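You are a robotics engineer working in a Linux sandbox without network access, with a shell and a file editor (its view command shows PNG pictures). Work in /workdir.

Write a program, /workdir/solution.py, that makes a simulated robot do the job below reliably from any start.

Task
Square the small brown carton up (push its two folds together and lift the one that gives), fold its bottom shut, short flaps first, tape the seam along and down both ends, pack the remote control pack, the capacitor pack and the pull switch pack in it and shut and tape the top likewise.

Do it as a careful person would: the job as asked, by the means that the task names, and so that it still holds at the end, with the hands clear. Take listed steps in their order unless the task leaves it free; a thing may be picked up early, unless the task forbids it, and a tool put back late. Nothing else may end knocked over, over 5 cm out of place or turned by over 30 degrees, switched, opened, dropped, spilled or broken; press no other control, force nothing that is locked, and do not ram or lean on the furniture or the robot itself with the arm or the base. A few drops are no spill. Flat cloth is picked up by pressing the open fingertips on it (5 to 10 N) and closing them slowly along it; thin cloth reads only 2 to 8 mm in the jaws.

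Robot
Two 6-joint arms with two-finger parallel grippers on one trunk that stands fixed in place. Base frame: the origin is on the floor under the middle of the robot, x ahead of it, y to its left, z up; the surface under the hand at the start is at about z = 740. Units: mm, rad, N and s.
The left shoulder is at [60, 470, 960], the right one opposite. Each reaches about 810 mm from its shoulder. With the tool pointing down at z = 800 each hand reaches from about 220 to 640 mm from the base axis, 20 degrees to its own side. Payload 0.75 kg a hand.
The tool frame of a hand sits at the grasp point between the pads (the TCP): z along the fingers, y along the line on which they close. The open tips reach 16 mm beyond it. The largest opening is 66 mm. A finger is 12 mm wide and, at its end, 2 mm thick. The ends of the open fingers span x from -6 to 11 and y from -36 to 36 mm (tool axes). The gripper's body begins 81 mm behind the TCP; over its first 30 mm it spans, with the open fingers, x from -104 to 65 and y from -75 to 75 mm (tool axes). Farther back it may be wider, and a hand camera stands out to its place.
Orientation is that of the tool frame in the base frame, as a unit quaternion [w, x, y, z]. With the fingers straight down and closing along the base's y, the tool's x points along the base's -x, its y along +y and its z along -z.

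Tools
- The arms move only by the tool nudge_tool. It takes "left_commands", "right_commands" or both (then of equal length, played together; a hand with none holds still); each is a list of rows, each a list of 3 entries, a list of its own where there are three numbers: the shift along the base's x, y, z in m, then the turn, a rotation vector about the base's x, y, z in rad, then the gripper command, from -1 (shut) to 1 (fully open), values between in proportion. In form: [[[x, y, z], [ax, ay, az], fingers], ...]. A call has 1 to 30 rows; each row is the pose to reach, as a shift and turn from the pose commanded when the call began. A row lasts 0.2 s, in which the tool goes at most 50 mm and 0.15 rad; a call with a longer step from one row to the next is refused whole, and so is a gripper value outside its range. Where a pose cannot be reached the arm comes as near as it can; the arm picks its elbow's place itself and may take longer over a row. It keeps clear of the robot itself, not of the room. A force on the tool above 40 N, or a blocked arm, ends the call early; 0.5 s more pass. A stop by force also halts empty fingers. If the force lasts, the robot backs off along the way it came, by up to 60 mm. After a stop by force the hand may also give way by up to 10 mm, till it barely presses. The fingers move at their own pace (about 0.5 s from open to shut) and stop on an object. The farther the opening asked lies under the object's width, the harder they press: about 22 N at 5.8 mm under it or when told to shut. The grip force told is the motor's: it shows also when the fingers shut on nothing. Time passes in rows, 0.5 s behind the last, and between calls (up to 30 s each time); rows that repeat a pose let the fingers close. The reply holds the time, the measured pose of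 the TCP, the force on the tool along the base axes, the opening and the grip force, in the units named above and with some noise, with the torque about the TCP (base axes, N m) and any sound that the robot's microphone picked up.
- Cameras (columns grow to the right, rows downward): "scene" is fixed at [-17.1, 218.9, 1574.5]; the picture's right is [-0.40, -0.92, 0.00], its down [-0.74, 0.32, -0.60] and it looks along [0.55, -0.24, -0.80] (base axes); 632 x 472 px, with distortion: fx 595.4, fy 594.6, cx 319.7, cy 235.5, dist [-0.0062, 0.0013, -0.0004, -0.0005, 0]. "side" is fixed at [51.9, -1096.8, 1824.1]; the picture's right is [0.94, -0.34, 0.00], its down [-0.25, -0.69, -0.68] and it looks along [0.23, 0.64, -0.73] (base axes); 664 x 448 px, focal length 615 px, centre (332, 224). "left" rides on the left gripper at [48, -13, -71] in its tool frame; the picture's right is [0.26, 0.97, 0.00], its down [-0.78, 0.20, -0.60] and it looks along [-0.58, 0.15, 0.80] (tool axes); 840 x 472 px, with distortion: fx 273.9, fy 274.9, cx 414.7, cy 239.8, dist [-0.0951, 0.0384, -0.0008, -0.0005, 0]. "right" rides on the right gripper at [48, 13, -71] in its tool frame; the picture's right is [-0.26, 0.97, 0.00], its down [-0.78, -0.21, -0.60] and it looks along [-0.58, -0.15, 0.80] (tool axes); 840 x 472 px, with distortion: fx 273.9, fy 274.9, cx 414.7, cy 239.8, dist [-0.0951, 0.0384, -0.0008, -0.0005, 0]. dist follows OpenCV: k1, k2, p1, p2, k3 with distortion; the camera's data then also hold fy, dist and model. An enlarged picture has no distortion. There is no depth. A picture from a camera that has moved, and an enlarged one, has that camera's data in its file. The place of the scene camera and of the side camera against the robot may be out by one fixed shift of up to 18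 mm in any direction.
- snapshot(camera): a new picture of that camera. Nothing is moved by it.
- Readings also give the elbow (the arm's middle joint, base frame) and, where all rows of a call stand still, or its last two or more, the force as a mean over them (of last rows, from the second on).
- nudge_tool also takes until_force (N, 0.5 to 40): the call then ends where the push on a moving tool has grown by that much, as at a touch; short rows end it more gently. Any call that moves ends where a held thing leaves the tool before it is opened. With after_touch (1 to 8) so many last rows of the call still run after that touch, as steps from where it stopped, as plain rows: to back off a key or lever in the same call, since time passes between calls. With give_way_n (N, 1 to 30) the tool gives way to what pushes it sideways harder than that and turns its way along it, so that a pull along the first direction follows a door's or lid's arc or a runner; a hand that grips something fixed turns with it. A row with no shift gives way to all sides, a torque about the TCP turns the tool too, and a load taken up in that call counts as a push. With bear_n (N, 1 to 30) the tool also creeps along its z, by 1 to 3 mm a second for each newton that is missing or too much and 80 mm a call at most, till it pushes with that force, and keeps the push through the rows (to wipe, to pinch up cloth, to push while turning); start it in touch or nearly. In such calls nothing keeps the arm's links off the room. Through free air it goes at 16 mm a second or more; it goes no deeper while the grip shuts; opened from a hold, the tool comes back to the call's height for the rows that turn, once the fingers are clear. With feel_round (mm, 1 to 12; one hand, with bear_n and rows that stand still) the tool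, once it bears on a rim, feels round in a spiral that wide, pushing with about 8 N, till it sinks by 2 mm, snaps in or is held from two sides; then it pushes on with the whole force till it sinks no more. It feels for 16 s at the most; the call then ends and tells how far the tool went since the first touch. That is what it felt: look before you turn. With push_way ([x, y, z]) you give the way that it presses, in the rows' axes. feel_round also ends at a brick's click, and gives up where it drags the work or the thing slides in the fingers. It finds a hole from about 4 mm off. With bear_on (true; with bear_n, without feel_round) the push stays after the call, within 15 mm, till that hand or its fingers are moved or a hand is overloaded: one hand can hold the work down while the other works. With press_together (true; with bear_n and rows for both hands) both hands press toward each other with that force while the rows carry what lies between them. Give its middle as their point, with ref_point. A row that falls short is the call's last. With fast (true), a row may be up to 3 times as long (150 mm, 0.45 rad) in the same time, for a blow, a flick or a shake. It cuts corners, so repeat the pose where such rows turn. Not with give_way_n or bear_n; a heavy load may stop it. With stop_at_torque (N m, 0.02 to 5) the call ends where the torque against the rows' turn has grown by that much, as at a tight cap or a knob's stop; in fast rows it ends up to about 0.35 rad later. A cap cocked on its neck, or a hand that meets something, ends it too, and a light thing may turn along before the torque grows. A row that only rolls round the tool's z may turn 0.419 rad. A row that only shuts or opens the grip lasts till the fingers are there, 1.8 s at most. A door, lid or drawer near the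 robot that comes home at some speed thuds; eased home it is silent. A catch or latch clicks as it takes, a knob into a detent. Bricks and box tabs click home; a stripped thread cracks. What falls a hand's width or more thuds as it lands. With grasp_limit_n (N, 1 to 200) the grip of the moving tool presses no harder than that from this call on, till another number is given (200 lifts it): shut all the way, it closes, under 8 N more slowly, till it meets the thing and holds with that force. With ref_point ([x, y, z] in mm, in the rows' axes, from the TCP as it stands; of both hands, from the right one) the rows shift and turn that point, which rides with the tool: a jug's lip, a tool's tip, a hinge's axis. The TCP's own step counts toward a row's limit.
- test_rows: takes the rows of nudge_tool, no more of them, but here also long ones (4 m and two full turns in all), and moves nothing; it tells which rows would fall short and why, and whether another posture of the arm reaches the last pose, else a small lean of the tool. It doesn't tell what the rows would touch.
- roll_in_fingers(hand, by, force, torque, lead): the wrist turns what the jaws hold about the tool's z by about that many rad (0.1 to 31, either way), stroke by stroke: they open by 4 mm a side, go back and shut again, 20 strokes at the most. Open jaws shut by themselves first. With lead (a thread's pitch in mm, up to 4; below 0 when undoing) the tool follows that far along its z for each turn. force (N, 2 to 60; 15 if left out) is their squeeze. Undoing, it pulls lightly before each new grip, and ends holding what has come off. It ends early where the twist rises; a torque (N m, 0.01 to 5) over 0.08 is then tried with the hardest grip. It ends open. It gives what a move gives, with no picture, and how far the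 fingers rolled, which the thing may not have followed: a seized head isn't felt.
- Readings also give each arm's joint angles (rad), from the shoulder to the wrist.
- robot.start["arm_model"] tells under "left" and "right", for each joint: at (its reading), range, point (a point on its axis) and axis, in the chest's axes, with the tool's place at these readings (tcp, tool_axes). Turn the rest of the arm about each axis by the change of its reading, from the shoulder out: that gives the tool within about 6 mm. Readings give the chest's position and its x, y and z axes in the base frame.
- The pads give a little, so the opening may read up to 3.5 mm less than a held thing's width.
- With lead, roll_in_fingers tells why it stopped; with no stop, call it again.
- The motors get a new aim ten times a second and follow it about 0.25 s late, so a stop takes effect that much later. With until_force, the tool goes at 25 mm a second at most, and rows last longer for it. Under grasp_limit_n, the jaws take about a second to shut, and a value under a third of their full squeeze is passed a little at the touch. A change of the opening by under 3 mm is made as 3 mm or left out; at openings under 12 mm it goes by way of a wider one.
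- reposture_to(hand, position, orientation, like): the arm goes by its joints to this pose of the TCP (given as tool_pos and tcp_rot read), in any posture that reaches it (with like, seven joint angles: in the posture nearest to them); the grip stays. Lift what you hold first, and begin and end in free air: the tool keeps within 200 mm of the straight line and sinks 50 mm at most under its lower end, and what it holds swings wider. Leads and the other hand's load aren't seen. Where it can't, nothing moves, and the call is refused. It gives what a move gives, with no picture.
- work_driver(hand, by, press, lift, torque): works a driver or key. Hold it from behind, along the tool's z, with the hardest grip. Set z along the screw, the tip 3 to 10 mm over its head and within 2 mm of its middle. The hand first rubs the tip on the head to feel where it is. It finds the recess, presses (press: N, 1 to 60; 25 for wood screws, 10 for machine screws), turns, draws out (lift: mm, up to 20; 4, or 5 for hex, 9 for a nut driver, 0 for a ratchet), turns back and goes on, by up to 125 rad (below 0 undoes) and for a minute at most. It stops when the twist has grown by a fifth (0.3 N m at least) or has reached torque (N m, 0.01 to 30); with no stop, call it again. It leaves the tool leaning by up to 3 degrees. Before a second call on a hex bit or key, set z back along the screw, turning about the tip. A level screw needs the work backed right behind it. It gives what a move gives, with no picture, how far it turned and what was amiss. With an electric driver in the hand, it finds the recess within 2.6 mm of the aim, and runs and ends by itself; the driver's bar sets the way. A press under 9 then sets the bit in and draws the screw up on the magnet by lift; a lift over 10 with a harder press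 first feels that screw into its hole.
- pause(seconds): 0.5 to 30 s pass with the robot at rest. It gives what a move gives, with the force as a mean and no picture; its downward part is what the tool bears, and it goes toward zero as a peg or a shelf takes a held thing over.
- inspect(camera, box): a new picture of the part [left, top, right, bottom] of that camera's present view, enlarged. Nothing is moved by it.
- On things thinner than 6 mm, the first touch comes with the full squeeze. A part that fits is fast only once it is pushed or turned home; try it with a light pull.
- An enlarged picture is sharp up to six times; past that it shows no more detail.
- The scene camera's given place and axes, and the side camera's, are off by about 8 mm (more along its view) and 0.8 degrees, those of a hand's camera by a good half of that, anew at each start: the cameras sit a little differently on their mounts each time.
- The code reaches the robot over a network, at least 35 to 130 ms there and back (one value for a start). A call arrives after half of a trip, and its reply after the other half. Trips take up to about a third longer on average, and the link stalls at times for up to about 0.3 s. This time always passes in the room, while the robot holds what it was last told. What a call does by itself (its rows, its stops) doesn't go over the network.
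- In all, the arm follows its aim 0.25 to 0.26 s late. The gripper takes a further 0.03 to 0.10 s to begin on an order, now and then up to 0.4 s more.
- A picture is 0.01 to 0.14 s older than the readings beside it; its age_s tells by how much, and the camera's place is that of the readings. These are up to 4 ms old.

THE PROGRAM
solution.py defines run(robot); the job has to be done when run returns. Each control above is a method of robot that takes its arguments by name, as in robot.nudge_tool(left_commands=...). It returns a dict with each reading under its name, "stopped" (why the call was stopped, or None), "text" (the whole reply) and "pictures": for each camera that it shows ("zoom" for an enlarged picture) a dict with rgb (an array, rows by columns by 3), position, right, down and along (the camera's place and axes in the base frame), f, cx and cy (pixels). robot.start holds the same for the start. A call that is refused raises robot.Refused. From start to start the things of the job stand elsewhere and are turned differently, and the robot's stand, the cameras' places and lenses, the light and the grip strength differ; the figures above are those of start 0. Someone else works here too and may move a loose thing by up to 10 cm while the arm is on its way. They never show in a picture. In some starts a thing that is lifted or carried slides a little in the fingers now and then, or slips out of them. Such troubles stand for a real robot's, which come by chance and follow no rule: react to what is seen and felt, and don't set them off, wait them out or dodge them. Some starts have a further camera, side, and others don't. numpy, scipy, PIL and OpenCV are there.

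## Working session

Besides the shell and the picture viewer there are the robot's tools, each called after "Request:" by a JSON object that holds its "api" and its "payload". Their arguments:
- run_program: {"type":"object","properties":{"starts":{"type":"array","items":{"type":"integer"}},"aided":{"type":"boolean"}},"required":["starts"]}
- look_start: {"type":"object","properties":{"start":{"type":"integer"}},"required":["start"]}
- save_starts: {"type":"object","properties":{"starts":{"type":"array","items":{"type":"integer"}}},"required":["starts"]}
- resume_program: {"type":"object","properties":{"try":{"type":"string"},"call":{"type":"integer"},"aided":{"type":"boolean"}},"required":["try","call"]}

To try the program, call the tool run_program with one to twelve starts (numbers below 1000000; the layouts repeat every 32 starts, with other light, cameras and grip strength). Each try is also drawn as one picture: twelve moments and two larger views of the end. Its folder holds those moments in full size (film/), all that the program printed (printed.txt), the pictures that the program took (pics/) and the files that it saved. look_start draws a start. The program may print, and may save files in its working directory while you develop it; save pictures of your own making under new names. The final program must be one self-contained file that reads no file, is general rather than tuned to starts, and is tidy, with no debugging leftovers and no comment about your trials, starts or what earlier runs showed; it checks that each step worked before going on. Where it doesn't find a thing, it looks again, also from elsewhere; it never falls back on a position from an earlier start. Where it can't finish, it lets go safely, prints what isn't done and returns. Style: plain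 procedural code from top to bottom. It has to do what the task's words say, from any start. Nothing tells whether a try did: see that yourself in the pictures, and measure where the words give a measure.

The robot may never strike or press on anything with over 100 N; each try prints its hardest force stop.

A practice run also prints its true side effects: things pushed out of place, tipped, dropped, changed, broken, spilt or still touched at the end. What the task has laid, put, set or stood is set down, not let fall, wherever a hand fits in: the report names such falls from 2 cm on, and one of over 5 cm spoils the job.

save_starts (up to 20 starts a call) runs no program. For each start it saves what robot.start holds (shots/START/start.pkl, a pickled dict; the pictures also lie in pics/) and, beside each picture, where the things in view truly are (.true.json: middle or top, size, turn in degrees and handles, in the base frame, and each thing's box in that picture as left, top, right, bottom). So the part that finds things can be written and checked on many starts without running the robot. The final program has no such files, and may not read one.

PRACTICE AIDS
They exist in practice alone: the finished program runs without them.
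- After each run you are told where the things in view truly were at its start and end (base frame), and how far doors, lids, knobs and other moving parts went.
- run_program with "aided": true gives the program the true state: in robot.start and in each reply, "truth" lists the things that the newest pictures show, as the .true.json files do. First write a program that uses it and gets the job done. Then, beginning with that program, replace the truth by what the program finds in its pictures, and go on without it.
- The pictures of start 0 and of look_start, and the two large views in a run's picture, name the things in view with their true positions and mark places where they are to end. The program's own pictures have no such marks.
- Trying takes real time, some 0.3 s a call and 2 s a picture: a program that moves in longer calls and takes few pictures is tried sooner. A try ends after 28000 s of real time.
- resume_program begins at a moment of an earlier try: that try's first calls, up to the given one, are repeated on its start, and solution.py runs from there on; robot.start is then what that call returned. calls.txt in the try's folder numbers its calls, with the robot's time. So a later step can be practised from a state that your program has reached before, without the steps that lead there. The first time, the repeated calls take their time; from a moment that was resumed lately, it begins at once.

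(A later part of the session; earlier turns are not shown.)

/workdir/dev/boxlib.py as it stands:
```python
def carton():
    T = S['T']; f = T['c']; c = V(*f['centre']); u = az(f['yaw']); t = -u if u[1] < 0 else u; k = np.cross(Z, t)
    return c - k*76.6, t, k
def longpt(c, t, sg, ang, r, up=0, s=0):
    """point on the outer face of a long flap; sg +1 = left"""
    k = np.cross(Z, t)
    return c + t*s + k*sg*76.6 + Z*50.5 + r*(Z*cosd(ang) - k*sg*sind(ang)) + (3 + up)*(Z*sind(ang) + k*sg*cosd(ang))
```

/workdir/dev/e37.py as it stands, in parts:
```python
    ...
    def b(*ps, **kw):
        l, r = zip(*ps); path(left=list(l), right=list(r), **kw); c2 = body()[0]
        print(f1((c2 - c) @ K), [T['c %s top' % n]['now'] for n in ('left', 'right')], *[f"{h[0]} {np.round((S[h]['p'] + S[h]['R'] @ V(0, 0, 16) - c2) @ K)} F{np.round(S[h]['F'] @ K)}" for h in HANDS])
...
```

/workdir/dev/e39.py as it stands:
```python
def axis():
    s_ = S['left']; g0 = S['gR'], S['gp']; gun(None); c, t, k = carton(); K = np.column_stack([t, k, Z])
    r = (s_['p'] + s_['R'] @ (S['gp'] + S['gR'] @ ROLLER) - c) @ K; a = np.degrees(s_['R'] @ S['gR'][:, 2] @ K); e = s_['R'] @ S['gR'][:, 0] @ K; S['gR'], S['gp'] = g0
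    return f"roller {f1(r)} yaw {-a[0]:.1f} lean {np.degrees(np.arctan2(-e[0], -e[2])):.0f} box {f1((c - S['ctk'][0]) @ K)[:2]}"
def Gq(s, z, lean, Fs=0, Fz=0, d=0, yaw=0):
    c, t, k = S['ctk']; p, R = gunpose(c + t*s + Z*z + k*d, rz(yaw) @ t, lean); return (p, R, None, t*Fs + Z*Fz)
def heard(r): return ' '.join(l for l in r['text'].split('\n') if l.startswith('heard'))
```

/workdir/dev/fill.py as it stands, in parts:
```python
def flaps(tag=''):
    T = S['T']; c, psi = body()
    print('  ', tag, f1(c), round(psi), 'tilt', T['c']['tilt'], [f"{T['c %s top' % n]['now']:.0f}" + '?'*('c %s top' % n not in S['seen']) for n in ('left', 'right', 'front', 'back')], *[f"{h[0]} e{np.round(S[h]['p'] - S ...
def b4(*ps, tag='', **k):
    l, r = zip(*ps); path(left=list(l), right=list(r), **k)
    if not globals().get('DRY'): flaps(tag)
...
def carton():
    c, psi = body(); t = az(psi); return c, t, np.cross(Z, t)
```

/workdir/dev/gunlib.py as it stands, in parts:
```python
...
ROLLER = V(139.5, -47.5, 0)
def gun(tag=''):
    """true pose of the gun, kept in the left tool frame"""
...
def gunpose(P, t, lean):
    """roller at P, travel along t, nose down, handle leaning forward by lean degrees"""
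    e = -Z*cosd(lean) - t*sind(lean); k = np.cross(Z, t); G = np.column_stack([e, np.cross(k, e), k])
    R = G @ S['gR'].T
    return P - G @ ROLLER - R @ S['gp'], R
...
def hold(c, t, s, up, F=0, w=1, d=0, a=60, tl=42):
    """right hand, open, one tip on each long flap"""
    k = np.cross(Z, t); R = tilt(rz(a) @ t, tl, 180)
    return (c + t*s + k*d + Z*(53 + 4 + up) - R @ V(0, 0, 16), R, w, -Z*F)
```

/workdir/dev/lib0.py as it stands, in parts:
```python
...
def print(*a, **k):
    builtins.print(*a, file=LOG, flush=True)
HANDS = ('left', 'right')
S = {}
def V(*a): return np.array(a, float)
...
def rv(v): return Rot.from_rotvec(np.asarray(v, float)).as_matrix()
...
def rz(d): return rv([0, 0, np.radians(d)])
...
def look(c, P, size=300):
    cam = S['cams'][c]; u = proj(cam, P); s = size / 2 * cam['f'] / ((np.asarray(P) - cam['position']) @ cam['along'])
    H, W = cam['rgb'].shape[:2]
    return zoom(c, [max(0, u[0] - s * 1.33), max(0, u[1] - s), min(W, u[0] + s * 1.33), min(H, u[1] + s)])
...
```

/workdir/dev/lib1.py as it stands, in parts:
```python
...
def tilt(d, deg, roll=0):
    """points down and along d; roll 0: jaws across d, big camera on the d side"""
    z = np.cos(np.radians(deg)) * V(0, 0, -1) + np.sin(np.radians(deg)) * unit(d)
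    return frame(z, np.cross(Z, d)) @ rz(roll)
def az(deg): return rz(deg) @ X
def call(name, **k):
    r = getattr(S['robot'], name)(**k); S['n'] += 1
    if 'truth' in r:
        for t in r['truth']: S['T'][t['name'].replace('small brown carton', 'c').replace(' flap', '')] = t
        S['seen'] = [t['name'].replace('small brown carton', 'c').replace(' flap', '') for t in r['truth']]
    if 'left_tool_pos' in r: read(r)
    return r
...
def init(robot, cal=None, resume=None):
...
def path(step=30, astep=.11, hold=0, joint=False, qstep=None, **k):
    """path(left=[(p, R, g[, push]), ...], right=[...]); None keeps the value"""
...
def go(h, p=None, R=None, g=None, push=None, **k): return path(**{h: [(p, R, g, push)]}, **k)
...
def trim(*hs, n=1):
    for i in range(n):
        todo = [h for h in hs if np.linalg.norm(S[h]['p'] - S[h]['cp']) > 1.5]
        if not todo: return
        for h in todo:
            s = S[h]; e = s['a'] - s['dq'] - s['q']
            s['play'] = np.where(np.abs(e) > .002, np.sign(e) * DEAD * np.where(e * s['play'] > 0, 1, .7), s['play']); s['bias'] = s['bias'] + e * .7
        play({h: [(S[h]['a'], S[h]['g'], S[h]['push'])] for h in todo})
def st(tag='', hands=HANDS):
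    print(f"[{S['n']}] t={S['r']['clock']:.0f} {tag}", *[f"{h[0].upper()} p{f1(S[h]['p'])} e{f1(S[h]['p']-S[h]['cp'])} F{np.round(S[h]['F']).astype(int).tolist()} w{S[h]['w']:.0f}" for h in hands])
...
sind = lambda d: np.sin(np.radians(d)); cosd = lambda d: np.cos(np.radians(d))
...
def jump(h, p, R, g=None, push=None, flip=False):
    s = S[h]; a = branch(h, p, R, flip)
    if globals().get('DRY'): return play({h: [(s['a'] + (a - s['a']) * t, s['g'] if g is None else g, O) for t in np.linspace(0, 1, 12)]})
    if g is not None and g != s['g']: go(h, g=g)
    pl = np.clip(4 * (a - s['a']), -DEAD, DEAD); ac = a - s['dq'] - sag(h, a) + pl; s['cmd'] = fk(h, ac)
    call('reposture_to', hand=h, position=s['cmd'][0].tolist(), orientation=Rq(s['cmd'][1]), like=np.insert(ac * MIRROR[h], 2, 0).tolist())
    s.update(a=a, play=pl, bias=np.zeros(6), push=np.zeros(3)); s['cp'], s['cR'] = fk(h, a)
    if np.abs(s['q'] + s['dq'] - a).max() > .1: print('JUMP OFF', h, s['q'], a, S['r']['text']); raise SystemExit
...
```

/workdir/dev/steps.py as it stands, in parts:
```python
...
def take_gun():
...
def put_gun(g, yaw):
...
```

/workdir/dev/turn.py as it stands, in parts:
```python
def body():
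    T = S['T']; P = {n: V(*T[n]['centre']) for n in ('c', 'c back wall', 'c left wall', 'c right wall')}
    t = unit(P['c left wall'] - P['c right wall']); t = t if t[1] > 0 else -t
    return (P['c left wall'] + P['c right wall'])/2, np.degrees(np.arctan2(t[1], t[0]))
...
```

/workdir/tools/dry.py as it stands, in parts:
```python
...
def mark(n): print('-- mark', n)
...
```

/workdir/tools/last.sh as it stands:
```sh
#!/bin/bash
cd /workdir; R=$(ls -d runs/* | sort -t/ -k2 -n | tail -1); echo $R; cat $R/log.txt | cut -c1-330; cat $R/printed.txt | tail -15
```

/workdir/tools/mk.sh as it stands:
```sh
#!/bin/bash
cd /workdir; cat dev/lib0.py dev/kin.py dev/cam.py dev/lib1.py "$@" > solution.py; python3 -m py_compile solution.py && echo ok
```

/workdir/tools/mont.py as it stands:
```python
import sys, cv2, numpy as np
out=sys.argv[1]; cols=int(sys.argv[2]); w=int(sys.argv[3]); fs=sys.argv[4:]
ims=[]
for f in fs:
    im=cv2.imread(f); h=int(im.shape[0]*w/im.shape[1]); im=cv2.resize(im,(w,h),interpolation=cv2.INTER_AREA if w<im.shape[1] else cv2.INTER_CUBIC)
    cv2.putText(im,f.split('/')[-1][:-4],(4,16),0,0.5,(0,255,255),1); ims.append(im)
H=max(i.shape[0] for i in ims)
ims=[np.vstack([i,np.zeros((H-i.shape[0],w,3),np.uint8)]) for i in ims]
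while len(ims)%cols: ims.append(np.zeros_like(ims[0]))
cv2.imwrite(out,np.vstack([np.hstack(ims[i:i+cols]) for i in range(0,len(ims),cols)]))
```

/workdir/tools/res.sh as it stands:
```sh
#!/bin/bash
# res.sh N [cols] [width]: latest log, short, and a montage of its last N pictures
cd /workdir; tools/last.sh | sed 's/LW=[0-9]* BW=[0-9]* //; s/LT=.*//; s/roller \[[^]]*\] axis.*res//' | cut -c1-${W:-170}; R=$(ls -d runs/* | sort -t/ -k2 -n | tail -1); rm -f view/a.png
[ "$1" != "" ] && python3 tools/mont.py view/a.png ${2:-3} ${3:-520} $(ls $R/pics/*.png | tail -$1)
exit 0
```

Request:
{"api": "resume_program", "payload": {"try": "060_start24", "call": 292, "aided": true}}

```text
start 24: the program ran to its end; ended at 657 s after 28 calls; force stops 0; side effects: spares carton back is still touched; spares carton left top is still touched; spares carton back top is still touched; tape gun is still touched; spares carton front top is still touched; tape gun does not stay where it was left; picture: runs/062_start24/film.png
truly, at the start (base frame, mm): small brown carton middle [378.0, 115.0, 742.0], turned -90.0 degrees; remote control pack middle [573.0, -40.0, 755.0], turned -91.0 degrees; small brown carton inside top [333.0, 115.0, 818.0], turned -90.0 degrees; capacitor pack middle [573.0, -215.0, 759.0], turned -88.0 degrees; pull switch pack middle [483.0, -225.0, 757.0], turned -91.0 degrees; small brown carton left bottom flap middle [293.0, 150.0, 748.0], turned to 0.0 degrees (shut 90.0, open 0.0); small brown carton left wall middle [378.0, 150.0, 748.0], turned to 2.0 degrees (shut 90.0, open 0.0); small brown carton front bottom flap middle [289.0, 115.0, 742.0], turned to 0.0 degrees (shut 90.0, open 0.0); small brown carton back bottom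 flap middle [289.0, -35.0, 751.0], turned to 0.0 degrees (shut 90.0, open 0.0); small brown carton right bottom flap middle [293.0, -70.0, 744.0], turned to -0.0 degrees (shut 90.0, open 0.0); small brown carton back wall middle [378.0, -35.0, 751.0], turned to 178.0 degrees (shut 90.0, open 0.0); small brown carton left top flap middle [463.0, 150.0, 748.0], turned to 0.0 degrees (shut 90.0, open 0.0); small brown carton right wall middle [378.0, -70.0, 744.0], turned to 2.0 degrees (shut 90.0, open 0.0); small brown carton front top flap middle [467.0, 115.0, 742.0], turned to 0.0 degrees (shut 90.0, open 0.0); small brown carton back top flap middle [467.0, -35.0, 751.0], turned to 0.0 degrees (shut 90.0, open 0.0); small brown carton right top flap middle [463.0, -70.0, 744.0], turned to -0.0 degrees (shut 90.0, open 0.0)
truly, at the end (base frame, mm): small brown carton middle [415.0, -69.0, 792.0], turned -144.0 degrees; remote control pack middle [404.0, -21.0, 762.0], turned -150.0 degrees; small brown carton back top flap middle [341.0, 31.0, 867.0], turned to 50.5 degrees (shut 90.0, open 0.0); small brown carton left top flap middle [429.0, 36.0, 839.0], turned to 90.0 degrees (shut 90.0, open 0.0); small brown carton back wall middle [323.0, 54.0, 792.0], turned to 90.7 degrees (shut 90.0, open 0.0); red tape gun middle [182.0, -105.0, 956.0], turned 165.0 degrees; small brown carton front top flap middle [393.0, -38.0, 850.0], turned to 79.2 degrees (shut 90.0, open 0.0); small brown carton left wall middle [459.0, 59.0, 792.0], turned to 89.3 degrees (shut 90.0, open 0.0); small brown carton back bottom flap middle [346.0, 24.0, 742.0], turned to 90.0 degrees (shut 90.0, open 0.0); small brown carton right top flap middle [310.0, -50.0, 840.0], turned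 to 88.9 degrees (shut 90.0, open 0.0); small brown carton right bottom flap middle [310.0, -51.0, 745.0], turned to 89.7 degrees (shut 90.0, open 0.0); small brown carton right wall middle [279.0, -73.0, 792.0], turned to 89.3 degrees (shut 90.0, open 0.0); carton leaflet middle [738.0, 60.0, 873.0], turned -90.0 degrees
truly, parts that move: small brown carton left bottom flap turns from 90 (shut) to 0 (open) degrees: 0 at the start, 0 to 0 on the way, 0 at the end; small brown carton left wall turns from 90 (shut) to 0 (open) degrees: 2 at the start, 2 to 89.3 on the way, 89.3 at the end; small brown carton front bottom flap turns from 90 (shut) to 0 (open) degrees: 0 at the start, 0 to 90 on the way, 90 at the end; small brown carton back bottom flap turns from 90 (shut) to 0 (open) degrees: 0 at the start, 0 to 90 on the way, 90 at the end; small brown carton right bottom flap turns from 90 (shut) to 0 (open) degrees: -0 at the start, -0 to 89.7 on the way, 89.7 at the end; small brown carton back wall turns from 90 (shut) to 0 (open) degrees: 178 at the start, 90.6 to 178 on the way, 90.7 at the end; small brown carton left top flap turns from 90 (shut) to 0 (open) degrees: 0 at the start, 0 to 90 on the way, 90 at the end; small brown carton right wall turns from 90 (shut) to 0 (open) degrees: 2 at the start, 2 to 89.3 on the way, 89.3 at the end
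```

```bash
cd /workdir && W=200 tools/res.sh 5 3 500
```

```text
runs/062_start24
[295] t=612  L p[210.9, -104.2, 986.2] e[5.1, 1.2, -0.1] F[2, 3, -1] w22 R p[375.4, 59.8, 857.1] e[-12.7, 7.2, -3.8] F[-3, 2, 17] w66
    [364.0, -6.5, 792.0] 36 tilt 90 ['89', '89', '79', '50'] l e[ 5.  1. -0.] F[ 2.  3. -1.] r e[-13.   7.  -4.] F[-3.  2. 17.]
MARK t call 295
6 -12 roller [-132.9, 29.3, 7.4] yaw 8.5 lean -10 box [8.1, -39.5] | roller [-131.7, 31.1, 30.9] yaw 4.4 lean -11 box [8.1, -39.5] 
10 -12 roller [-131.6, 27.5, 5.3] yaw 6.3 lean -9 box [8.1, -39.5] | roller [-133.2, 32.9, 24.8] yaw 5.8 lean -7 box [8.1, -39.5] 
10 0 roller [-133.0, 35.2, -10.5] yaw 7.8 lean 4 box [8.1, -39.5] | roller [-131.5, 34.4, 26.1] yaw 7.8 lean 4 box [8.1, -39.5] 
13 0 roller [-130.5, 42.2, -11.9] yaw 10.4 lean 4 box [8.1, -39.5] | roller [-132.6, 46.2, 25.3] yaw 11.3 lean 5 box [8.1, -39.5] 
16 0 roller [-133.5, 73.5, 4.0] yaw 16.1 lean 9 box [12.0, -42.9] | roller [-133.6, 77.1, 33.0] yaw 18.3 lean 9 box [12.0, -42.9] 
```

View /workdir/view/a.png

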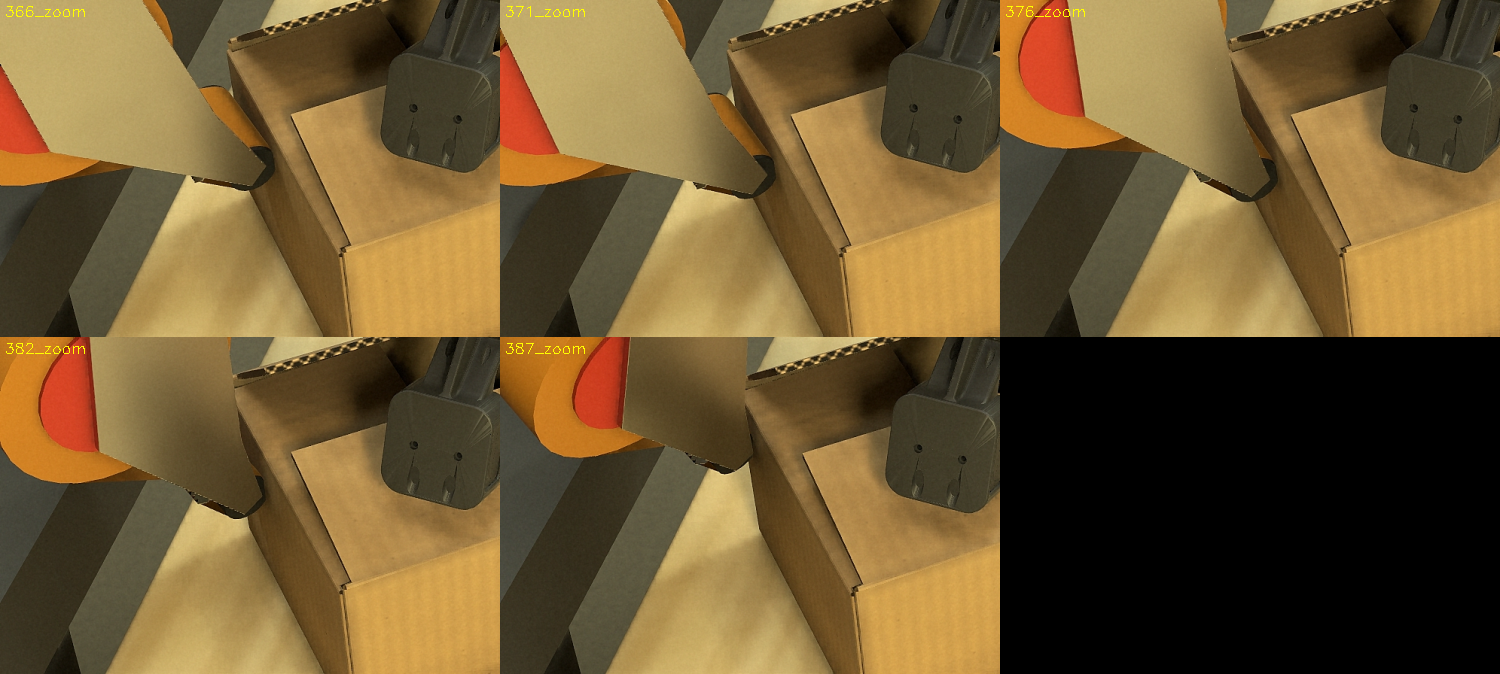

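```bash
cd /workdir
python3 - <<'E'
import cv2, numpy as np, glob
fs=['runs/046_start24/pics/146_zoom.png','runs/046_start24/pics/152_zoom.png']+sorted(glob.glob('runs/045_start24/pics/*.png'))[:2]
ims=[cv2.resize(cv2.imread(f),(800,540)) for f in fs]
cv2.imwrite('view/a.png',np.vstack([np.hstack(ims[:2]),np.hstack(ims[2:])]))
E
cat runs/045_start24/log.txt | cut -c1-150; grep -h "rip\|snap" runs/*/log.txt | sort | uniq -c
```

```text
[114] want -128 48 0 roller [-141.4, -3.4, 43.6] F [ 5.  7. -7.] b48 p-2.1 e-52 w 21.7 box [7.4, -5.3, 0.0] 0 FB 90 []
[115] want -145 50 0 roller [-159.1, -3.7, 46.6] F [ 6.  8. -8.] b48 p-2.1 e-51 w 21.7 box [7.4, -5.3, 0.0] 0 FB 90 []
[117] want -175 55 0 roller [-188.5, -4.3, 49.9] F [ 7.  8. -9.] b49 p-2.0 e-52 w 21.7 box [7.4, -5.3, 0.0] 0 FB 90 []
   TEXT ['heard: snap']
[119] want -200 60 0 roller [-212.6, 43.5, 49.1] F [ -9. -10.  -1.] b48 p-2.0 e-51 w 21.7 box [7.4, -5.3, 0.0] 0 FB 90 []
     14    TEXT ['heard: rip']
      1    TEXT ['heard: rip, rip']
      3    TEXT ['heard: snap']
      1 [197] t=411 grip R p[569.1, -82.0, 765.7] e[-0.3, 0.9, -1.8] F[7, 5, 0] w52
      1 [197] t=411 grip R p[569.6, -83.0, 766.6] e[0.2, -0.1, -0.9] F[10, 6, 1] w50
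      1 [199] t=422 grip R p[570.1, -82.6, 768.1] e[0.8, -0.2, -0.7] F[-2, -2, 5] w53
      1 [213] t=435 grip R p[573.8, -233.3, 776.3] e[2.2, -0.2, -0.4] F[0, -1, 1] w0
      1 [213] t=439 grip R p[572.2, -232.1, 775.4] e[0.6, 1.0, -1.3] F[-3, 0, 2] w0
      1 [215] t=449 grip R p[570.7, -226.0, 775.1] e[-1.3, -0.2, -3.6] F[-5, -2, 2] w0
      1 [219] t=447 grip R p[588.5, -160.6, 773.3] e[-0.8, -0.5, -3.4] F[6, 2, 0] w54
      1 [228] t=459 grip R p[486.5, -208.8, 774.5] e[3.2, 2.2, 1.6] F[-6, -3, 1] w38
      1 [231] t=475 grip R p[482.8, -216.3, 774.5] e[-0.3, 0.7, -0.5] F[2, 1, 4] w45
      1 [235] t=474 grip R p[486.3, -208.8, 774.0] e[3.0, 2.2, 1.1] F[-1, 0, 1] w45
```

View /workdir/view/a.png

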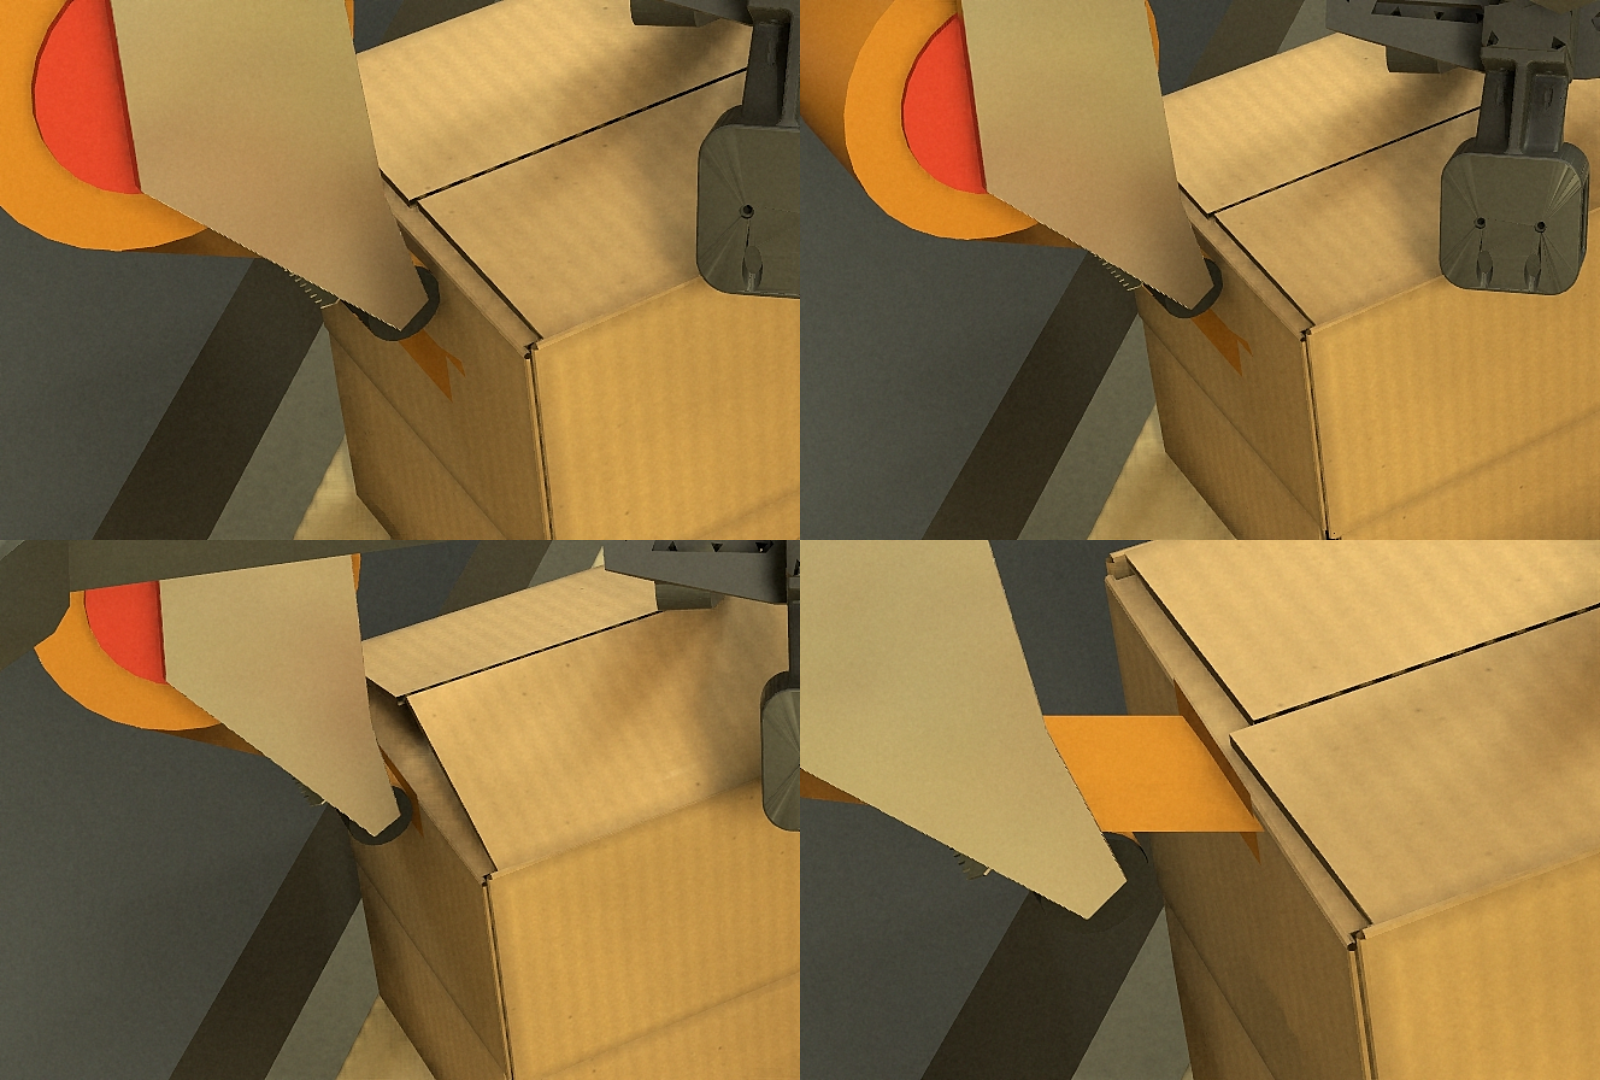

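```bash
cd /workdir && cat > dev/e41.py <<'E'
def run(robot):
    init(robot, resume='/workdir/runs/046_start24/b.pkl'); T = S['T']
    c, t, k = S['ctk']
    for F, lean, dwell, yaw in ((4, -12, 0, 0), (4, 8, 0, 0), (4, 0, 6, 0), (7, -12, 0, -4), (7, 8, 0, -4), (7, 0, 0, -4), (7, 0, 6, -4), (10, 0, 0, -4), (10, -12, 0, -4)):
        try: path(left=[Gq(-140, 15, lean, yaw=yaw), Gq(-128, 15, lean, yaw=yaw), Gq(-128, 15, lean, F, yaw=yaw)], step=6, hold=1)
        except SystemExit: continue
        if dwell: call('pause', seconds=dwell)
        a = axis(); r = path(left=[Gq(-128, 45, lean, F, yaw=yaw)], step=8); b = axis()
        r2 = path(left=[Gq(-150, 45, 0), Gq(-150, 150, 0, d=60)], step=15)
        print(F, lean, dwell, a, '|', b, heard(r), '|', heard(r2))
        path(left=[Gq(-150, 30, 0)], step=25)
    look('side', c - t*113 + Z*10, 160)
E
L="dev/gunlib.py dev/boxlib.py dev/steps.py dev/turn.py dev/fill.py"; tools/mk.sh $L dev/e39.py dev/e41.py
```

```text
ok
```

Request:
{"api": "resume_program", "payload": {"try": "046_start24", "call": 100, "aided": true}}

```text
start 24: the program ran to its end; ended at 325 s after 41 calls; force stops 2, the hardest at 40 N; side effects: spares carton back bottom is still touched; spares carton front bottom is still touched; tape gun is still touched; tape gun does not stay where it was left; picture: runs/063_start24/film.png
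truly, at the start (base frame, mm): small brown carton middle [378.0, 115.0, 742.0], turned -90.0 degrees; remote control pack middle [573.0, -40.0, 755.0], turned -91.0 degrees; small brown carton inside top [333.0, 115.0, 818.0], turned -90.0 degrees; capacitor pack middle [573.0, -215.0, 759.0], turned -88.0 degrees; pull switch pack middle [483.0, -225.0, 757.0], turned -91.0 degrees; small brown carton left bottom flap middle [293.0, 150.0, 748.0], turned to 0.0 degrees (shut 90.0, open 0.0); small brown carton left wall middle [378.0, 150.0, 748.0], turned to 2.0 degrees (shut 90.0, open 0.0); small brown carton front bottom flap middle [289.0, 115.0, 742.0], turned to 0.0 degrees (shut 90.0, open 0.0); small brown carton back bottom flap middle [289.0, -35.0, 751.0], turned to 0.0 degrees (shut 90.0, open 0.0); small brown carton right bottom flap middle [293.0, -70.0, 744.0], turned to -0.0 degrees (shut 90.0, open 0.0); small brown carton back wall middle [378.0, -35.0, 751.0], turned to 178.0 degrees (shut 90.0, open 0.0); small brown carton left top flap middle [463.0, 150.0, 748.0], turned to 0.0 degrees (shut 90.0, open 0.0); small brown carton right wall middle [378.0, -70.0, 744.0], turned to 2.0 degrees (shut 90.0, open 0.0); small brown carton front top flap middle [467.0, 115.0, 742.0], turned to 0.0 degrees (shut 90.0, open 0.0); small brown carton back top flap middle [467.0, -35.0, 751.0], turned to 0.0 degrees (shut 90.0, open 0.0); small brown carton right top flap middle [463.0, -70.0, 744.0], turned to -0.0 degrees (shut 90.0, open 0.0)
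truly, at the end (base frame, mm): small brown carton middle [321.0, 107.0, 866.0], turned -132.0 degrees; remote control pack middle [573.0, -40.0, 755.0], turned -91.0 degrees; small brown carton inside top [378.0, 55.0, 911.0], turned -132.0 degrees; capacitor pack middle [573.0, -215.0, 759.0], turned -88.0 degrees; pull switch pack middle [483.0, -225.0, 757.0], turned -91.0 degrees; small brown carton front bottom flap middle [349.0, 82.0, 926.0], turned to 76.8 degrees (shut 90.0, open 0.0); small brown carton back bottom flap middle [402.0, 24.0, 923.0], turned to 81.3 degrees (shut 90.0, open 0.0); small brown carton left bottom flap middle [424.0, 108.0, 914.0], turned to 89.4 degrees (shut 90.0, open 0.0); red tape gun middle [199.0, -122.0, 1036.0], turned -66.0 degrees; small brown carton right bottom flap middle [327.0, -3.0, 914.0], turned to 89.5 degrees (shut 90.0, open 0.0); small brown carton back wall middle [430.0, -1.0, 866.0], turned to 92.6 degrees (shut 90.0, open 0.0); small brown carton left wall middle [451.0, 135.0, 866.0], turned to 87.4 degrees (shut 90.0, open 0.0); small brown carton right wall middle [301.0, -30.0, 866.0], turned to 87.4 degrees (shut 90.0, open 0.0); small brown carton front top flap middle [322.0, 106.0, 778.0], turned to 0.9 degrees (shut 90.0, open 0.0); small brown carton back top flap middle [430.0, -1.0, 778.0], turned to 0.2 degrees (shut 90.0, open 0.0); small brown carton left top flap middle [451.0, 135.0, 782.0], turned to 0.0 degrees (shut 90.0, open 0.0)
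truly, parts that move: small brown carton left bottom flap turns from 90 (shut) to 0 (open) degrees: 0 at the start, 0 to 138.7 on the way, 89.4 at the end; small brown carton left wall turns from 90 (shut) to 0 (open) degrees: 2 at the start, 2 to 135 on the way, 87.4 at the end; small brown carton front bottom flap turns from 90 (shut) to 0 (open) degrees: 0 at the start, -1.7 to 90.3 on the way, 76.8 at the end; small brown carton back bottom flap turns from 90 (shut) to 0 (open) degrees: 0 at the start, -1.5 to 90.3 on the way, 81.3 at the end; small brown carton right bottom flap turns from 90 (shut) to 0 (open) degrees: -0 at the start, -0 to 138.1 on the way, 89.5 at the end; small brown carton back wall turns from 90 (shut) to 0 (open) degrees: 178 at the start, 45 to 178 on the way, 92.6 at the end; small brown carton left top flap turns from 90 (shut) to 0 (open) degrees: 0 at the start, 0 to 0 on the way, 0 at the end; small brown carton right wall turns from 90 (shut) to 0 (open) degrees: 2 at the start, 2 to 135 on the way, 87.4 at the end
```

```bash
cd /workdir && W=200 tools/res.sh 1 1 600 | grep -v TEXT
```

```text
runs/063_start24
4 -12 0 roller [-131.8, 5.6, 4.0] yaw 3.4 lean -12 box [0.8, -0.5] | roller [-129.8, 2.2, 45.0] yaw 4.1 lean -12 box [0.8, -0.5]  | heard: snap
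4 8 0 roller [-130.0, 4.1, 7.2] yaw 2.2 lean 8 box [4.0, -0.2] | roller [-130.4, 3.4, 45.1] yaw 0.4 lean 8 box [5.3, -1.8]  | heard: snap
4 0 6 roller [-128.3, 7.1, 9.3] yaw 0.7 lean -1 box [7.0, -3.0] | roller [-129.1, 6.7, 46.9] yaw 1.9 lean -0 box [7.4, -3.3] heard: rip | heard: snap
7 -12 0 roller [-128.4, 7.0, 7.5] yaw -1.3 lean -14 box [16.6, -3.6] | roller [-131.2, 3.4, 48.2] yaw -1.8 lean -13 box [16.9, -3.3]  | heard: snap
7 8 0 roller [-129.5, 0.8, 6.3] yaw -4.1 lean 6 box [21.1, -4.3] | roller [-128.3, 1.6, 41.4] yaw -1.0 lean 6 box [21.1, -4.3]  | heard: snap
7 0 0 roller [-129.5, 0.5, 6.5] yaw -2.3 lean -2 box [23.3, -4.2] | roller [-128.8, -2.5, 43.6] yaw -2.4 lean -2 box [23.3, -4.2]  | heard: snap
7 0 6 roller [-129.2, 2.7, 7.9] yaw -0.4 lean -3 box [24.7, -4.3] | roller [-129.7, 2.9, 45.4] yaw 2.9 lean -2 box [24.7, -4.3]  | heard: snap
10 0 0 roller [-130.8, -0.0, 7.7] yaw -0.3 lean -4 box [41.5, -7.3] | roller [-131.4, -6.7, 40.8] yaw -5.0 lean -4 box [42.6, -6.8]  | heard: snap
10 -12 0 roller [-130.6, -7.2, 12.3] yaw -4.0 lean -17 box [49.6, -8.9] | roller [-128.5, -8.3, 52.9] yaw -4.5 lean -17 box [49.6, -8.9]  | heard: snap
```

View /workdir/view/a.png

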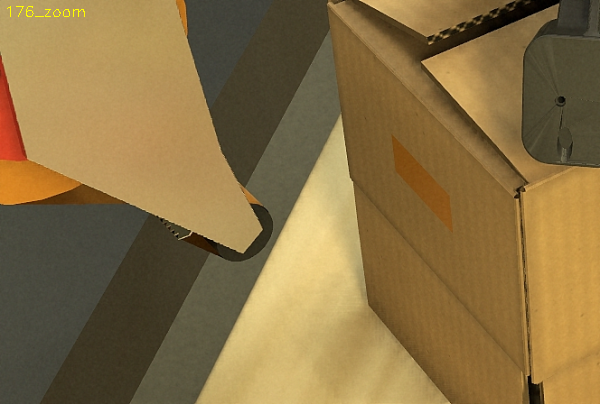

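```bash
cd /workdir && cat runs/063_start24/log.txt | cut -c1-250; grep -c snap runs/060_start24/log.txt; sed -n '100,140p' runs/063_start24/calls.txt | cut -c1-150
```

```text
   TEXT ['heard: rip']
   TEXT ['heard: snap', 'stopped in row 4 (left hand): the force on the tool passed its limit at 40 N (the readings are from after the stop); the commanded pose is now the measured one']
4 -12 0 roller [-131.8, 5.6, 4.0] yaw 3.4 lean -12 box [0.8, -0.5] | roller [-129.8, 2.2, 45.0] yaw 4.1 lean -12 box [0.8, -0.5]  | heard: snap
   TEXT ['stopped in row 3 (left hand): the force on the tool passed its limit at 40 N (the readings are from after the stop); the commanded pose is now the measured one']
   TEXT ['heard: rip']
   TEXT ['heard: snap']
4 8 0 roller [-130.0, 4.1, 7.2] yaw 2.2 lean 8 box [4.0, -0.2] | roller [-130.4, 3.4, 45.1] yaw 0.4 lean 8 box [5.3, -1.8]  | heard: snap
   TEXT ['heard: rip']
   TEXT ['heard: snap']
4 0 6 roller [-128.3, 7.1, 9.3] yaw 0.7 lean -1 box [7.0, -3.0] | roller [-129.1, 6.7, 46.9] yaw 1.9 lean -0 box [7.4, -3.3] heard: rip | heard: snap
   TEXT ['heard: rip']
   TEXT ['heard: snap']
7 -12 0 roller [-128.4, 7.0, 7.5] yaw -1.3 lean -14 box [16.6, -3.6] | roller [-131.2, 3.4, 48.2] yaw -1.8 lean -13 box [16.9, -3.3]  | heard: snap
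   TEXT ['heard: rip']
   TEXT ['heard: snap']
7 8 0 roller [-129.5, 0.8, 6.3] yaw -4.1 lean 6 box [21.1, -4.3] | roller [-128.3, 1.6, 41.4] yaw -1.0 lean 6 box [21.1, -4.3]  | heard: snap
   TEXT ['heard: rip']
   TEXT ['heard: snap']
7 0 0 roller [-129.5, 0.5, 6.5] yaw -2.3 lean -2 box [23.3, -4.2] | roller [-128.8, -2.5, 43.6] yaw -2.4 lean -2 box [23.3, -4.2]  | heard: snap
   TEXT ['heard: rip']
   TEXT ['heard: snap']
7 0 6 roller [-129.2, 2.7, 7.9] yaw -0.4 lean -3 box [24.7, -4.3] | roller [-129.7, 2.9, 45.4] yaw 2.9 lean -2 box [24.7, -4.3]  | heard: snap
   TEXT ['heard: rip']
   TEXT ['heard: snap']
10 0 0 roller [-130.8, -0.0, 7.7] yaw -0.3 lean -4 box [41.5, -7.3] | roller [-131.4, -6.7, 40.8] yaw -5.0 lean -4 box [42.6, -6.8]  | heard: snap
   TEXT ['heard: rip']
   TEXT ['heard: snap']
10 -12 0 roller [-130.6, -7.2, 12.3] yaw -4.0 lean -17 box [49.6, -8.9] | roller [-128.5, -8.3, 52.9] yaw -4.5 lean -17 box [49.6, -8.9]  | heard: snap
0
100 232.1 s nudge_tool
101 234.5 s nudge_tool
102 235.9 s nudge_tool
103 237.2 s nudge_tool
104 238.1 s reposture_to
105 239.4 s nudge_tool
106 240.2 s reposture_to
107 244.5 s nudge_tool
108 245.9 s nudge_tool
109 249.2 s nudge_tool
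110 251.0 s nudge_tool
111 253.2 s nudge_tool
112 259.9 s pause
113 261.3 s nudge_tool
114 264.1 s nudge_tool
115 266.0 s nudge_tool
116 268.8 s nudge_tool
117 270.3 s nudge_tool
118 273.3 s nudge_tool
119 275.1 s nudge_tool
120 278.0 s nudge_tool
121 279.4 s nudge_tool
122 282.9 s nudge_tool
123 284.7 s nudge_tool
124 286.8 s nudge_tool
125 288.2 s nudge_tool
126 291.2 s nudge_tool
127 293.1 s nudge_tool
128 295.1 s nudge_tool
129 301.8 s pause
130 303.2 s nudge_tool
131 306.1 s nudge_tool
132 308.0 s nudge_tool
133 310.0 s nudge_tool
134 311.4 s nudge_tool
135 314.3 s nudge_tool
136 316.1 s nudge_tool
137 318.9 s nudge_tool
138 320.4 s nudge_tool
139 323.5 s nudge_tool
140 325.3 s nudge_tool
```

```bash
cd /workdir
grep MARK runs/060_start24/log.txt; cat > dev/seal.py <<'E'
def heard(r): return ' '.join(l for l in r['text'].split('\n') if l.startswith('heard'))
def holdpose(c, t, s, up=0, F=0, back=0, w=66, roll=0):
    """near finger stays at (s, -21); w: opening"""
    k = np.cross(Z, t); d = rz(52) @ t; R = rv(d*np.radians(roll)) @ tilt(d, 40, 180)
    return (c + t*s - k*21 + Z*(55.5 + up) - R @ V(0, w/2, 16), R, w/33 - 1, -Z*F - t*back)
def longs3(a0=0, s=80):
    c, psi = body(); t = az(psi); k = np.cross(Z, t)
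    def tip(sg, ang, r=55, up=0, F=0):
        more = np.interp(ang, [-45, 0], [14, 0]); R = tilt(rz(-45) @ -k, 42 + more, 0) if sg > 0 else tilt(rz(52) @ t, 40 + more, 180); a = max(ang, -35)
        P = longpt(c, t, sg, a, r, up + 2*(sg < 0), s) + longpt(c, t, sg, ang, 76) - longpt(c, t, sg, a, 76)
        return (P - R @ V(0, 0, 16), R, -1, -F*(k*sg*cosd(a) + Z*sind(a)))
    two = lambda *a, **k: [tip(sg, *a, **k) for sg in (1, -1)]
    for h, p in zip(HANDS, two(a0, 55, 25)): jump(h, p[0] + Z*70, p[1], -1)
    b4(two(a0, 55, 25), tag='at'); trim('left', 'right')
    if a0 < 0:
        b4(*[two(a, F=F) for a, F in ((a0, 0), (-65, 3), (-50, 4), (-35, 4))], step=7, tag='raise')
        b4(*[two(a, F=F) for a, F in ((-20, 5), (0, 5))], step=7, tag='up')
    b4(*[two(a, F=F) for a, F in ((0, 5*(a0 < 0)), (5, 6), (15, 9), (30, 9))], step=5, tag='30')
    b4(*[two(a, F=F) for a, F in ((45, 8), (60, 8), (75, 9), (90, 11))], step=6, tag='90')
    path(right=[holdpose(c, t, s, 2, 9, 0, 0, 12)]); 
    path(right=[holdpose(c, t, s, 2, 9, 0, w, 12) for w in np.linspace(6, 66, 11)])
    path(right=[holdpose(c, t, s, 0, 20)], astep=.05, hold=1)
    if not globals().get('DRY'): flaps('over')
    path(left=[tip(1, 90, 55, 10), (S['left']['cp'] + k*60 + t*30 + Z*110, None, None, O)], step=20)
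    if not globals().get('DRY'): flaps('alone')
    S['hold'] = c, t, s
def Gq(s, z, lean, Fs=0, Fz=0, d=0, yaw=0):
    c, t, k = S['ctk']; p, R = gunpose(c + t*s + Z*z + k*d, rz(yaw) @ t, lean); return (p, R, None, t*Fs + Z*Fz)
def axis():
    s_ = S['left']; g0 = S['gR'], S['gp']; gun(None); c, t, k = carton(); K = np.column_stack([t, k, Z]); T = S['T']
    r = (s_['p'] + s_['R'] @ (S['gp'] + S['gR'] @ ROLLER) - c) @ K; a = np.degrees(s_['R'] @ S['gR'][:, 2] @ K); e = s_['R'] @ S['gR'][:, 0] @ K; S['gR'], S['gp'] = g0
    n = 'top' if c[2] < 820 else 'bottom'
    return f"roller {np.round(r)} read {np.round((s_['p'] + s_['R'] @ (S['gp'] + S['gR'] @ ROLLER) - c) @ K)} yaw {-a[0]:.0f} lean {np.degrees(np.arctan2(-e[0], -e[2])):.0f} box {np.round((c - S['ctk'][0]) @ K)[:2]} flaps {T['c front ' + n]['now']:.0f} {T['c back ' + n]['now']:.0f}"
def run2(*ws, back=None, **k):
    a = dict(left=[Gq(*w) for w in ws])
    if back is not None: a['right'] = [holdpose(*S['hold'], 0, 20, b) for b in back]
    r = path(**a, **{'step': 8, **k})
    if not globals().get('DRY'): print(f"[{S['n']}]", ws[-1], axis(), heard(r))
    return r
def near():
    c, t, k = S['ctk'] = carton()
    S['box'] = (c - Z*(c[2] - 740 - 53)/2, np.column_stack([t, k, Z]), V(113, 78, (c[2] - 740 + 53)/2))
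    path(left=[gunpose(c - t*160 + k*130 + Z*(946 - c[2]), t, 0), gunpose(c - t*150 + Z*70, t, 0), gunpose(c - t*145 + Z*14, t, 0)]); trim('left'); gun(); mark('t')
def seal2():
    c, t, k = S['ctk']
    run2((-128, 14, 0), (-127, 14, 0, 6), back=(0, 5), hold=1)
    run2((-127, 35, 0, 7), back=(5,)); run2((-127, 55, 0, 7), back=(5,))
    run2((-127, 70, 0, 5), (-125, 82, 0, 3), back=(3, 0))
    run2((-108, 80, 3, 1), (-104, 68, 5, 1, -5)); look('side', c - t*113 + Z*20, 200)
    run2((-80, 66, 8, 2, -7))
    path(right=[holdpose(*S['hold'], 25), hold(c, t, 80, 90, a=25, d=-120)], step=15)
    run2((-40, 66, 12, 2, -6)); run2((0, 66, 15, 2, -6), (40, 66, 20, 2, -6), (75, 66, 30, 2, -6))
    path(right=[hold(c, t, 60, 90, a=25, d=-140), hold(c, t, -70, 60, a=30, d=-120, tl=30), hold(c, t, -80, 25, a=30, tl=25, d=-20), hold(c, t, -80, 0, 0, a=30, tl=25, d=-20), hold(c, t, -80, 0, 20, a=30, tl=25, d=-20)], step=20); st()
    run2((100, 65, 44, 2, -5), (113, 65, 52, 2, -4)); run2((122, 61, 54, 0, -4), (126, 50, 54, -4, -3)); run2((126, 35, 54, -6, -2), (126, 18, 54, -6))
    for s, z, l in ((126, 18, 44), (126, 18, 38), (126, 18, 32), (128, 18, 26)):
        if 'snap' in heard(run2((s, z, l, -5))) if not globals().get('DRY') else 0: break
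    run2((160, 30, 30), (170, 80, 30), step=15)
    path(left=[(S['left']['cp'] + V(0, 40, 50),)], right=[(S['right']['cp'] + V(0, -60, 80), None, None, O)])
E
cat > dev/e42.py <<'E'
def run(robot):
    init(robot, resume='/workdir/runs/060_start24/a.pkl'); T = S['T']; S['box'] = None
    longs3(-77); mark('b')
    take_gun(); near(); seal2(); mark('c')
    put_gun(V(418, 355, 769), 10); go('right', V(330, -350, 980))
    look('side', V(340, 20, 820), 300); look('scene', V(340, 20, 820), 300)
E
L="dev/gunlib.py dev/boxlib.py dev/steps.py dev/turn.py dev/fill.py dev/seal.py"; python3 tools/dry.py $L dev/e42.py | cut -c1-200
```

```text
MARK a call 265
MARK b call 276
MARK t call 292
MARK c call 322
L13 n12 gap 137 | l tab 153 D 253..544 J4 -16>-85 J5 50..80 J6 10>135 
L13 n12 gap 182 | r tab 126 D 437..536 J4 1>60 J5 56..60 J6 -68>84 
L5 n3 gap 324 | l tab 83 D 247..249 J4 -90>-99 J5 50..50 J6 142>157 | r tab 56 D 533..534 J4 61>64 J5 56..58 J6 81>76 
L5 n13 gap 225 | l tab 86 D 252..301 J4 -98>-82 J5 45..50 J6 155>128 | r tab 60 D 526..532 J4 65>57 J5 54..55 J6 76>88 
L5 n6 gap 156 | l tab 154 D 308..354 J4 -79>-58 J5 41..44 J6 124>99 | r tab 132 D 531..547 J4 55>39 J5 54..57 J6 91>108 
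L5 n7 gap 101 | l tab 161 D 354..379 J4 -58>-57 J5 41..41 J6 99>97 | r tab 160 D 545..547 J4 39>39 J5 54..57 J6 108>110 
L5 n12 gap 44 | l tab 115 D 382..400 J4 -58>-63 J5 38..41 J6 97>103 | r tab 115 D 539..544 J4 39>41 J5 48..54 J6 110>108 
L20 n2 gap 44 | r tab 115 D 552..565 J4 42>43 J5 55..62 J6 112>116 
L21 n11 gap 43 | r tab 115 D 541..563 J4 43>45 J5 57..61 J6 116>114 
L22 n6 gap 46 | r tab 115 D 515..536 J4 44>44 J5 43..54 J6 112>106 
L24 n8 gap 47 | l tab 125 D 379..401 J4 -61>-49 J5 39..51 J6 101>90 
-- mark b
L35 n12 gap 113 | l tab 174 D 371..379 J4 -49>0 J5 51..61 J6 90>149 
L36 n4 gap 210 | l tab 77 D 342..361 J4 0>0 J5 42..56 J6 149>149 
L37 n5 gap 210 | l tab 27 D 338..341 J4 0>0 J5 33..40 J6 149>149 
L37 n3 gap 210 | l tab 27 D 338..338 J4 0>0 J5 33..33 J6 149>149 
L118 n12 gap 210 | l tab 38 D 338..365 J4 0>0 J5 35..58 J6 149>149 
L39 n4 gap 212 | l tab 162 D 365..365 J4 0>0 J5 58..58 J6 149>149 
L118 n5 gap 215 | l tab 182 D 373..413 J4 0>0 J5 62..77 J6 149>149 
L43 n29 gap 170 | l tab 101 D 385..412 J4 1>32 J5 53..76 J6 142>-51 
L43 n7 gap 150 | l tab 158 D 381..404 J4 29>19 J5 54..64 J6 -47>-28 
L43 n17 gap 64 | l tab 53 stand 40 box 20 D 410..541 J4 22>33 J5 47..69 J6 -34>-53 
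-- mark t
L37 n5 gap 62 | l tab 52 stand 40 box 2 D 507..514 J4 33>33 J5 45..47 J6 -52>-52 | r tab 115 box 10 D 515..515 J4 44>44 J5 43..43 J6 106>106 
L37 n3 gap 62 | l tab 59 box 2 D 510..515 J4 32>31 J5 46..48 J6 -51>-49 | r tab 115 box 10 D 515..515 J4 44>44 J5 43..43 J6 106>106 
L37 n3 gap 57 | l tab 80 box 2 D 517..523 J4 30>29 J5 49..51 J6 -48>-47 | r tab 115 box 10 D 515..515 J4 44>44 J5 43..43 J6 106>106 
L37 n4 gap 54 | l tab 101 box 6 D 526..534 J4 29>28 J5 53..56 J6 -46>-44 | r tab 115 box 10 D 515..515 J4 44>44 J5 43..43 J6 106>106 
L37 n6 gap 30 | l tab 107 box 2 D 504..529 J4 27>22 J5 46..54 J6 -44>-42 
L37 n5 gap 8 | l tab 105 box -0 D 486..500 J4 21>17 J5 41..45 J6 -41>-36 
L51 n12 gap 7 | r tab 128 box 23 D 508..518 J4 42>30 J5 38..45 J6 108>134 
L37 n7 gap 48 | l tab 105 box -0 D 466..483 J4 15>4 J5 36..40 J6 -35>-24 
L37 n24 gap 42 | l tab 105 box -0 D 445..464 J4 3>-49 J5 34..44 J6 -22>30 
L53 n18 gap 58 | r tab 123 box 18 D 400..501 J4 32>14 J5 30..38 J6 131>153 
L37 n14 gap 84 | l tab 103 box -2 D 449..474 J4 -51>-70 J5 46..65 J6 31>43 
L37 n5 gap 164 | l tab 89 box -0 D 475..479 J4 -70>-71 J5 66..67 J6 43>45 
L37 n5 gap 176 | l tab 57 box -0 D 473..477 J4 -72>-73 J5 66..67 J6 46>50 
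L37 n9 gap 160 | l tab 57 box 5 D 460..484 J4 -70>-49 J5 50..62 J6 49>35 
L58 n4 gap 191 | l tab 132 D 487..499 J4 -48>-47 J5 59..66 J6 34>32 | r tab 143 D 381..395 J4 14>14 J5 32..41 J6 152>150 
-- mark c
L64 n12 gap 247 | l tab 139 D 407..492 J4 -41>30 J5 58..65 J6 25>-48 
L65 n29 gap 312 | l tab 52 D 408..446 J4 29>0 J5 58..72 J6 -41>152 
L65 n5 gap 370 | l tab 2 D 427..442 J4 0>0 J5 64..71 J6 152>152 
L67 n10 gap 362 | l tab -48 D 382..425 J4 0>0 J5 52..63 J6 152>149 
L68 n16 gap 362 | l tab -143 D 342..377 J4 0>0 J5 33..51 J6 149>146 
L69 n3 gap 369 | l tab -143 D 342..342 J4 0>0 J5 33..33 J6 146>146 
L118 n5 gap 344 | l tab 52 D 343..372 J4 0>0 J5 38..60 J6 146>146 
{'name': 'red tape gun', 'centre': [411.0, 361.0, 769.0], 'size': [307.0, 125.0, 58.0], 'yaw': 8.0, 'tilt': 0, 'foot_top_z': [740.0, 798.0], 'handles': [[320.0, 331.0, 769.0]]}
L5 n8 gap 373 | r tab 207 D 319..366 J4 16>26 J5 42..61 J6 145>104 
```

```bash
cd /workdir && L="dev/gunlib.py dev/boxlib.py dev/steps.py dev/turn.py dev/fill.py dev/seal.py"; tools/mk.sh $L dev/e42.py
```

```text
ok
```

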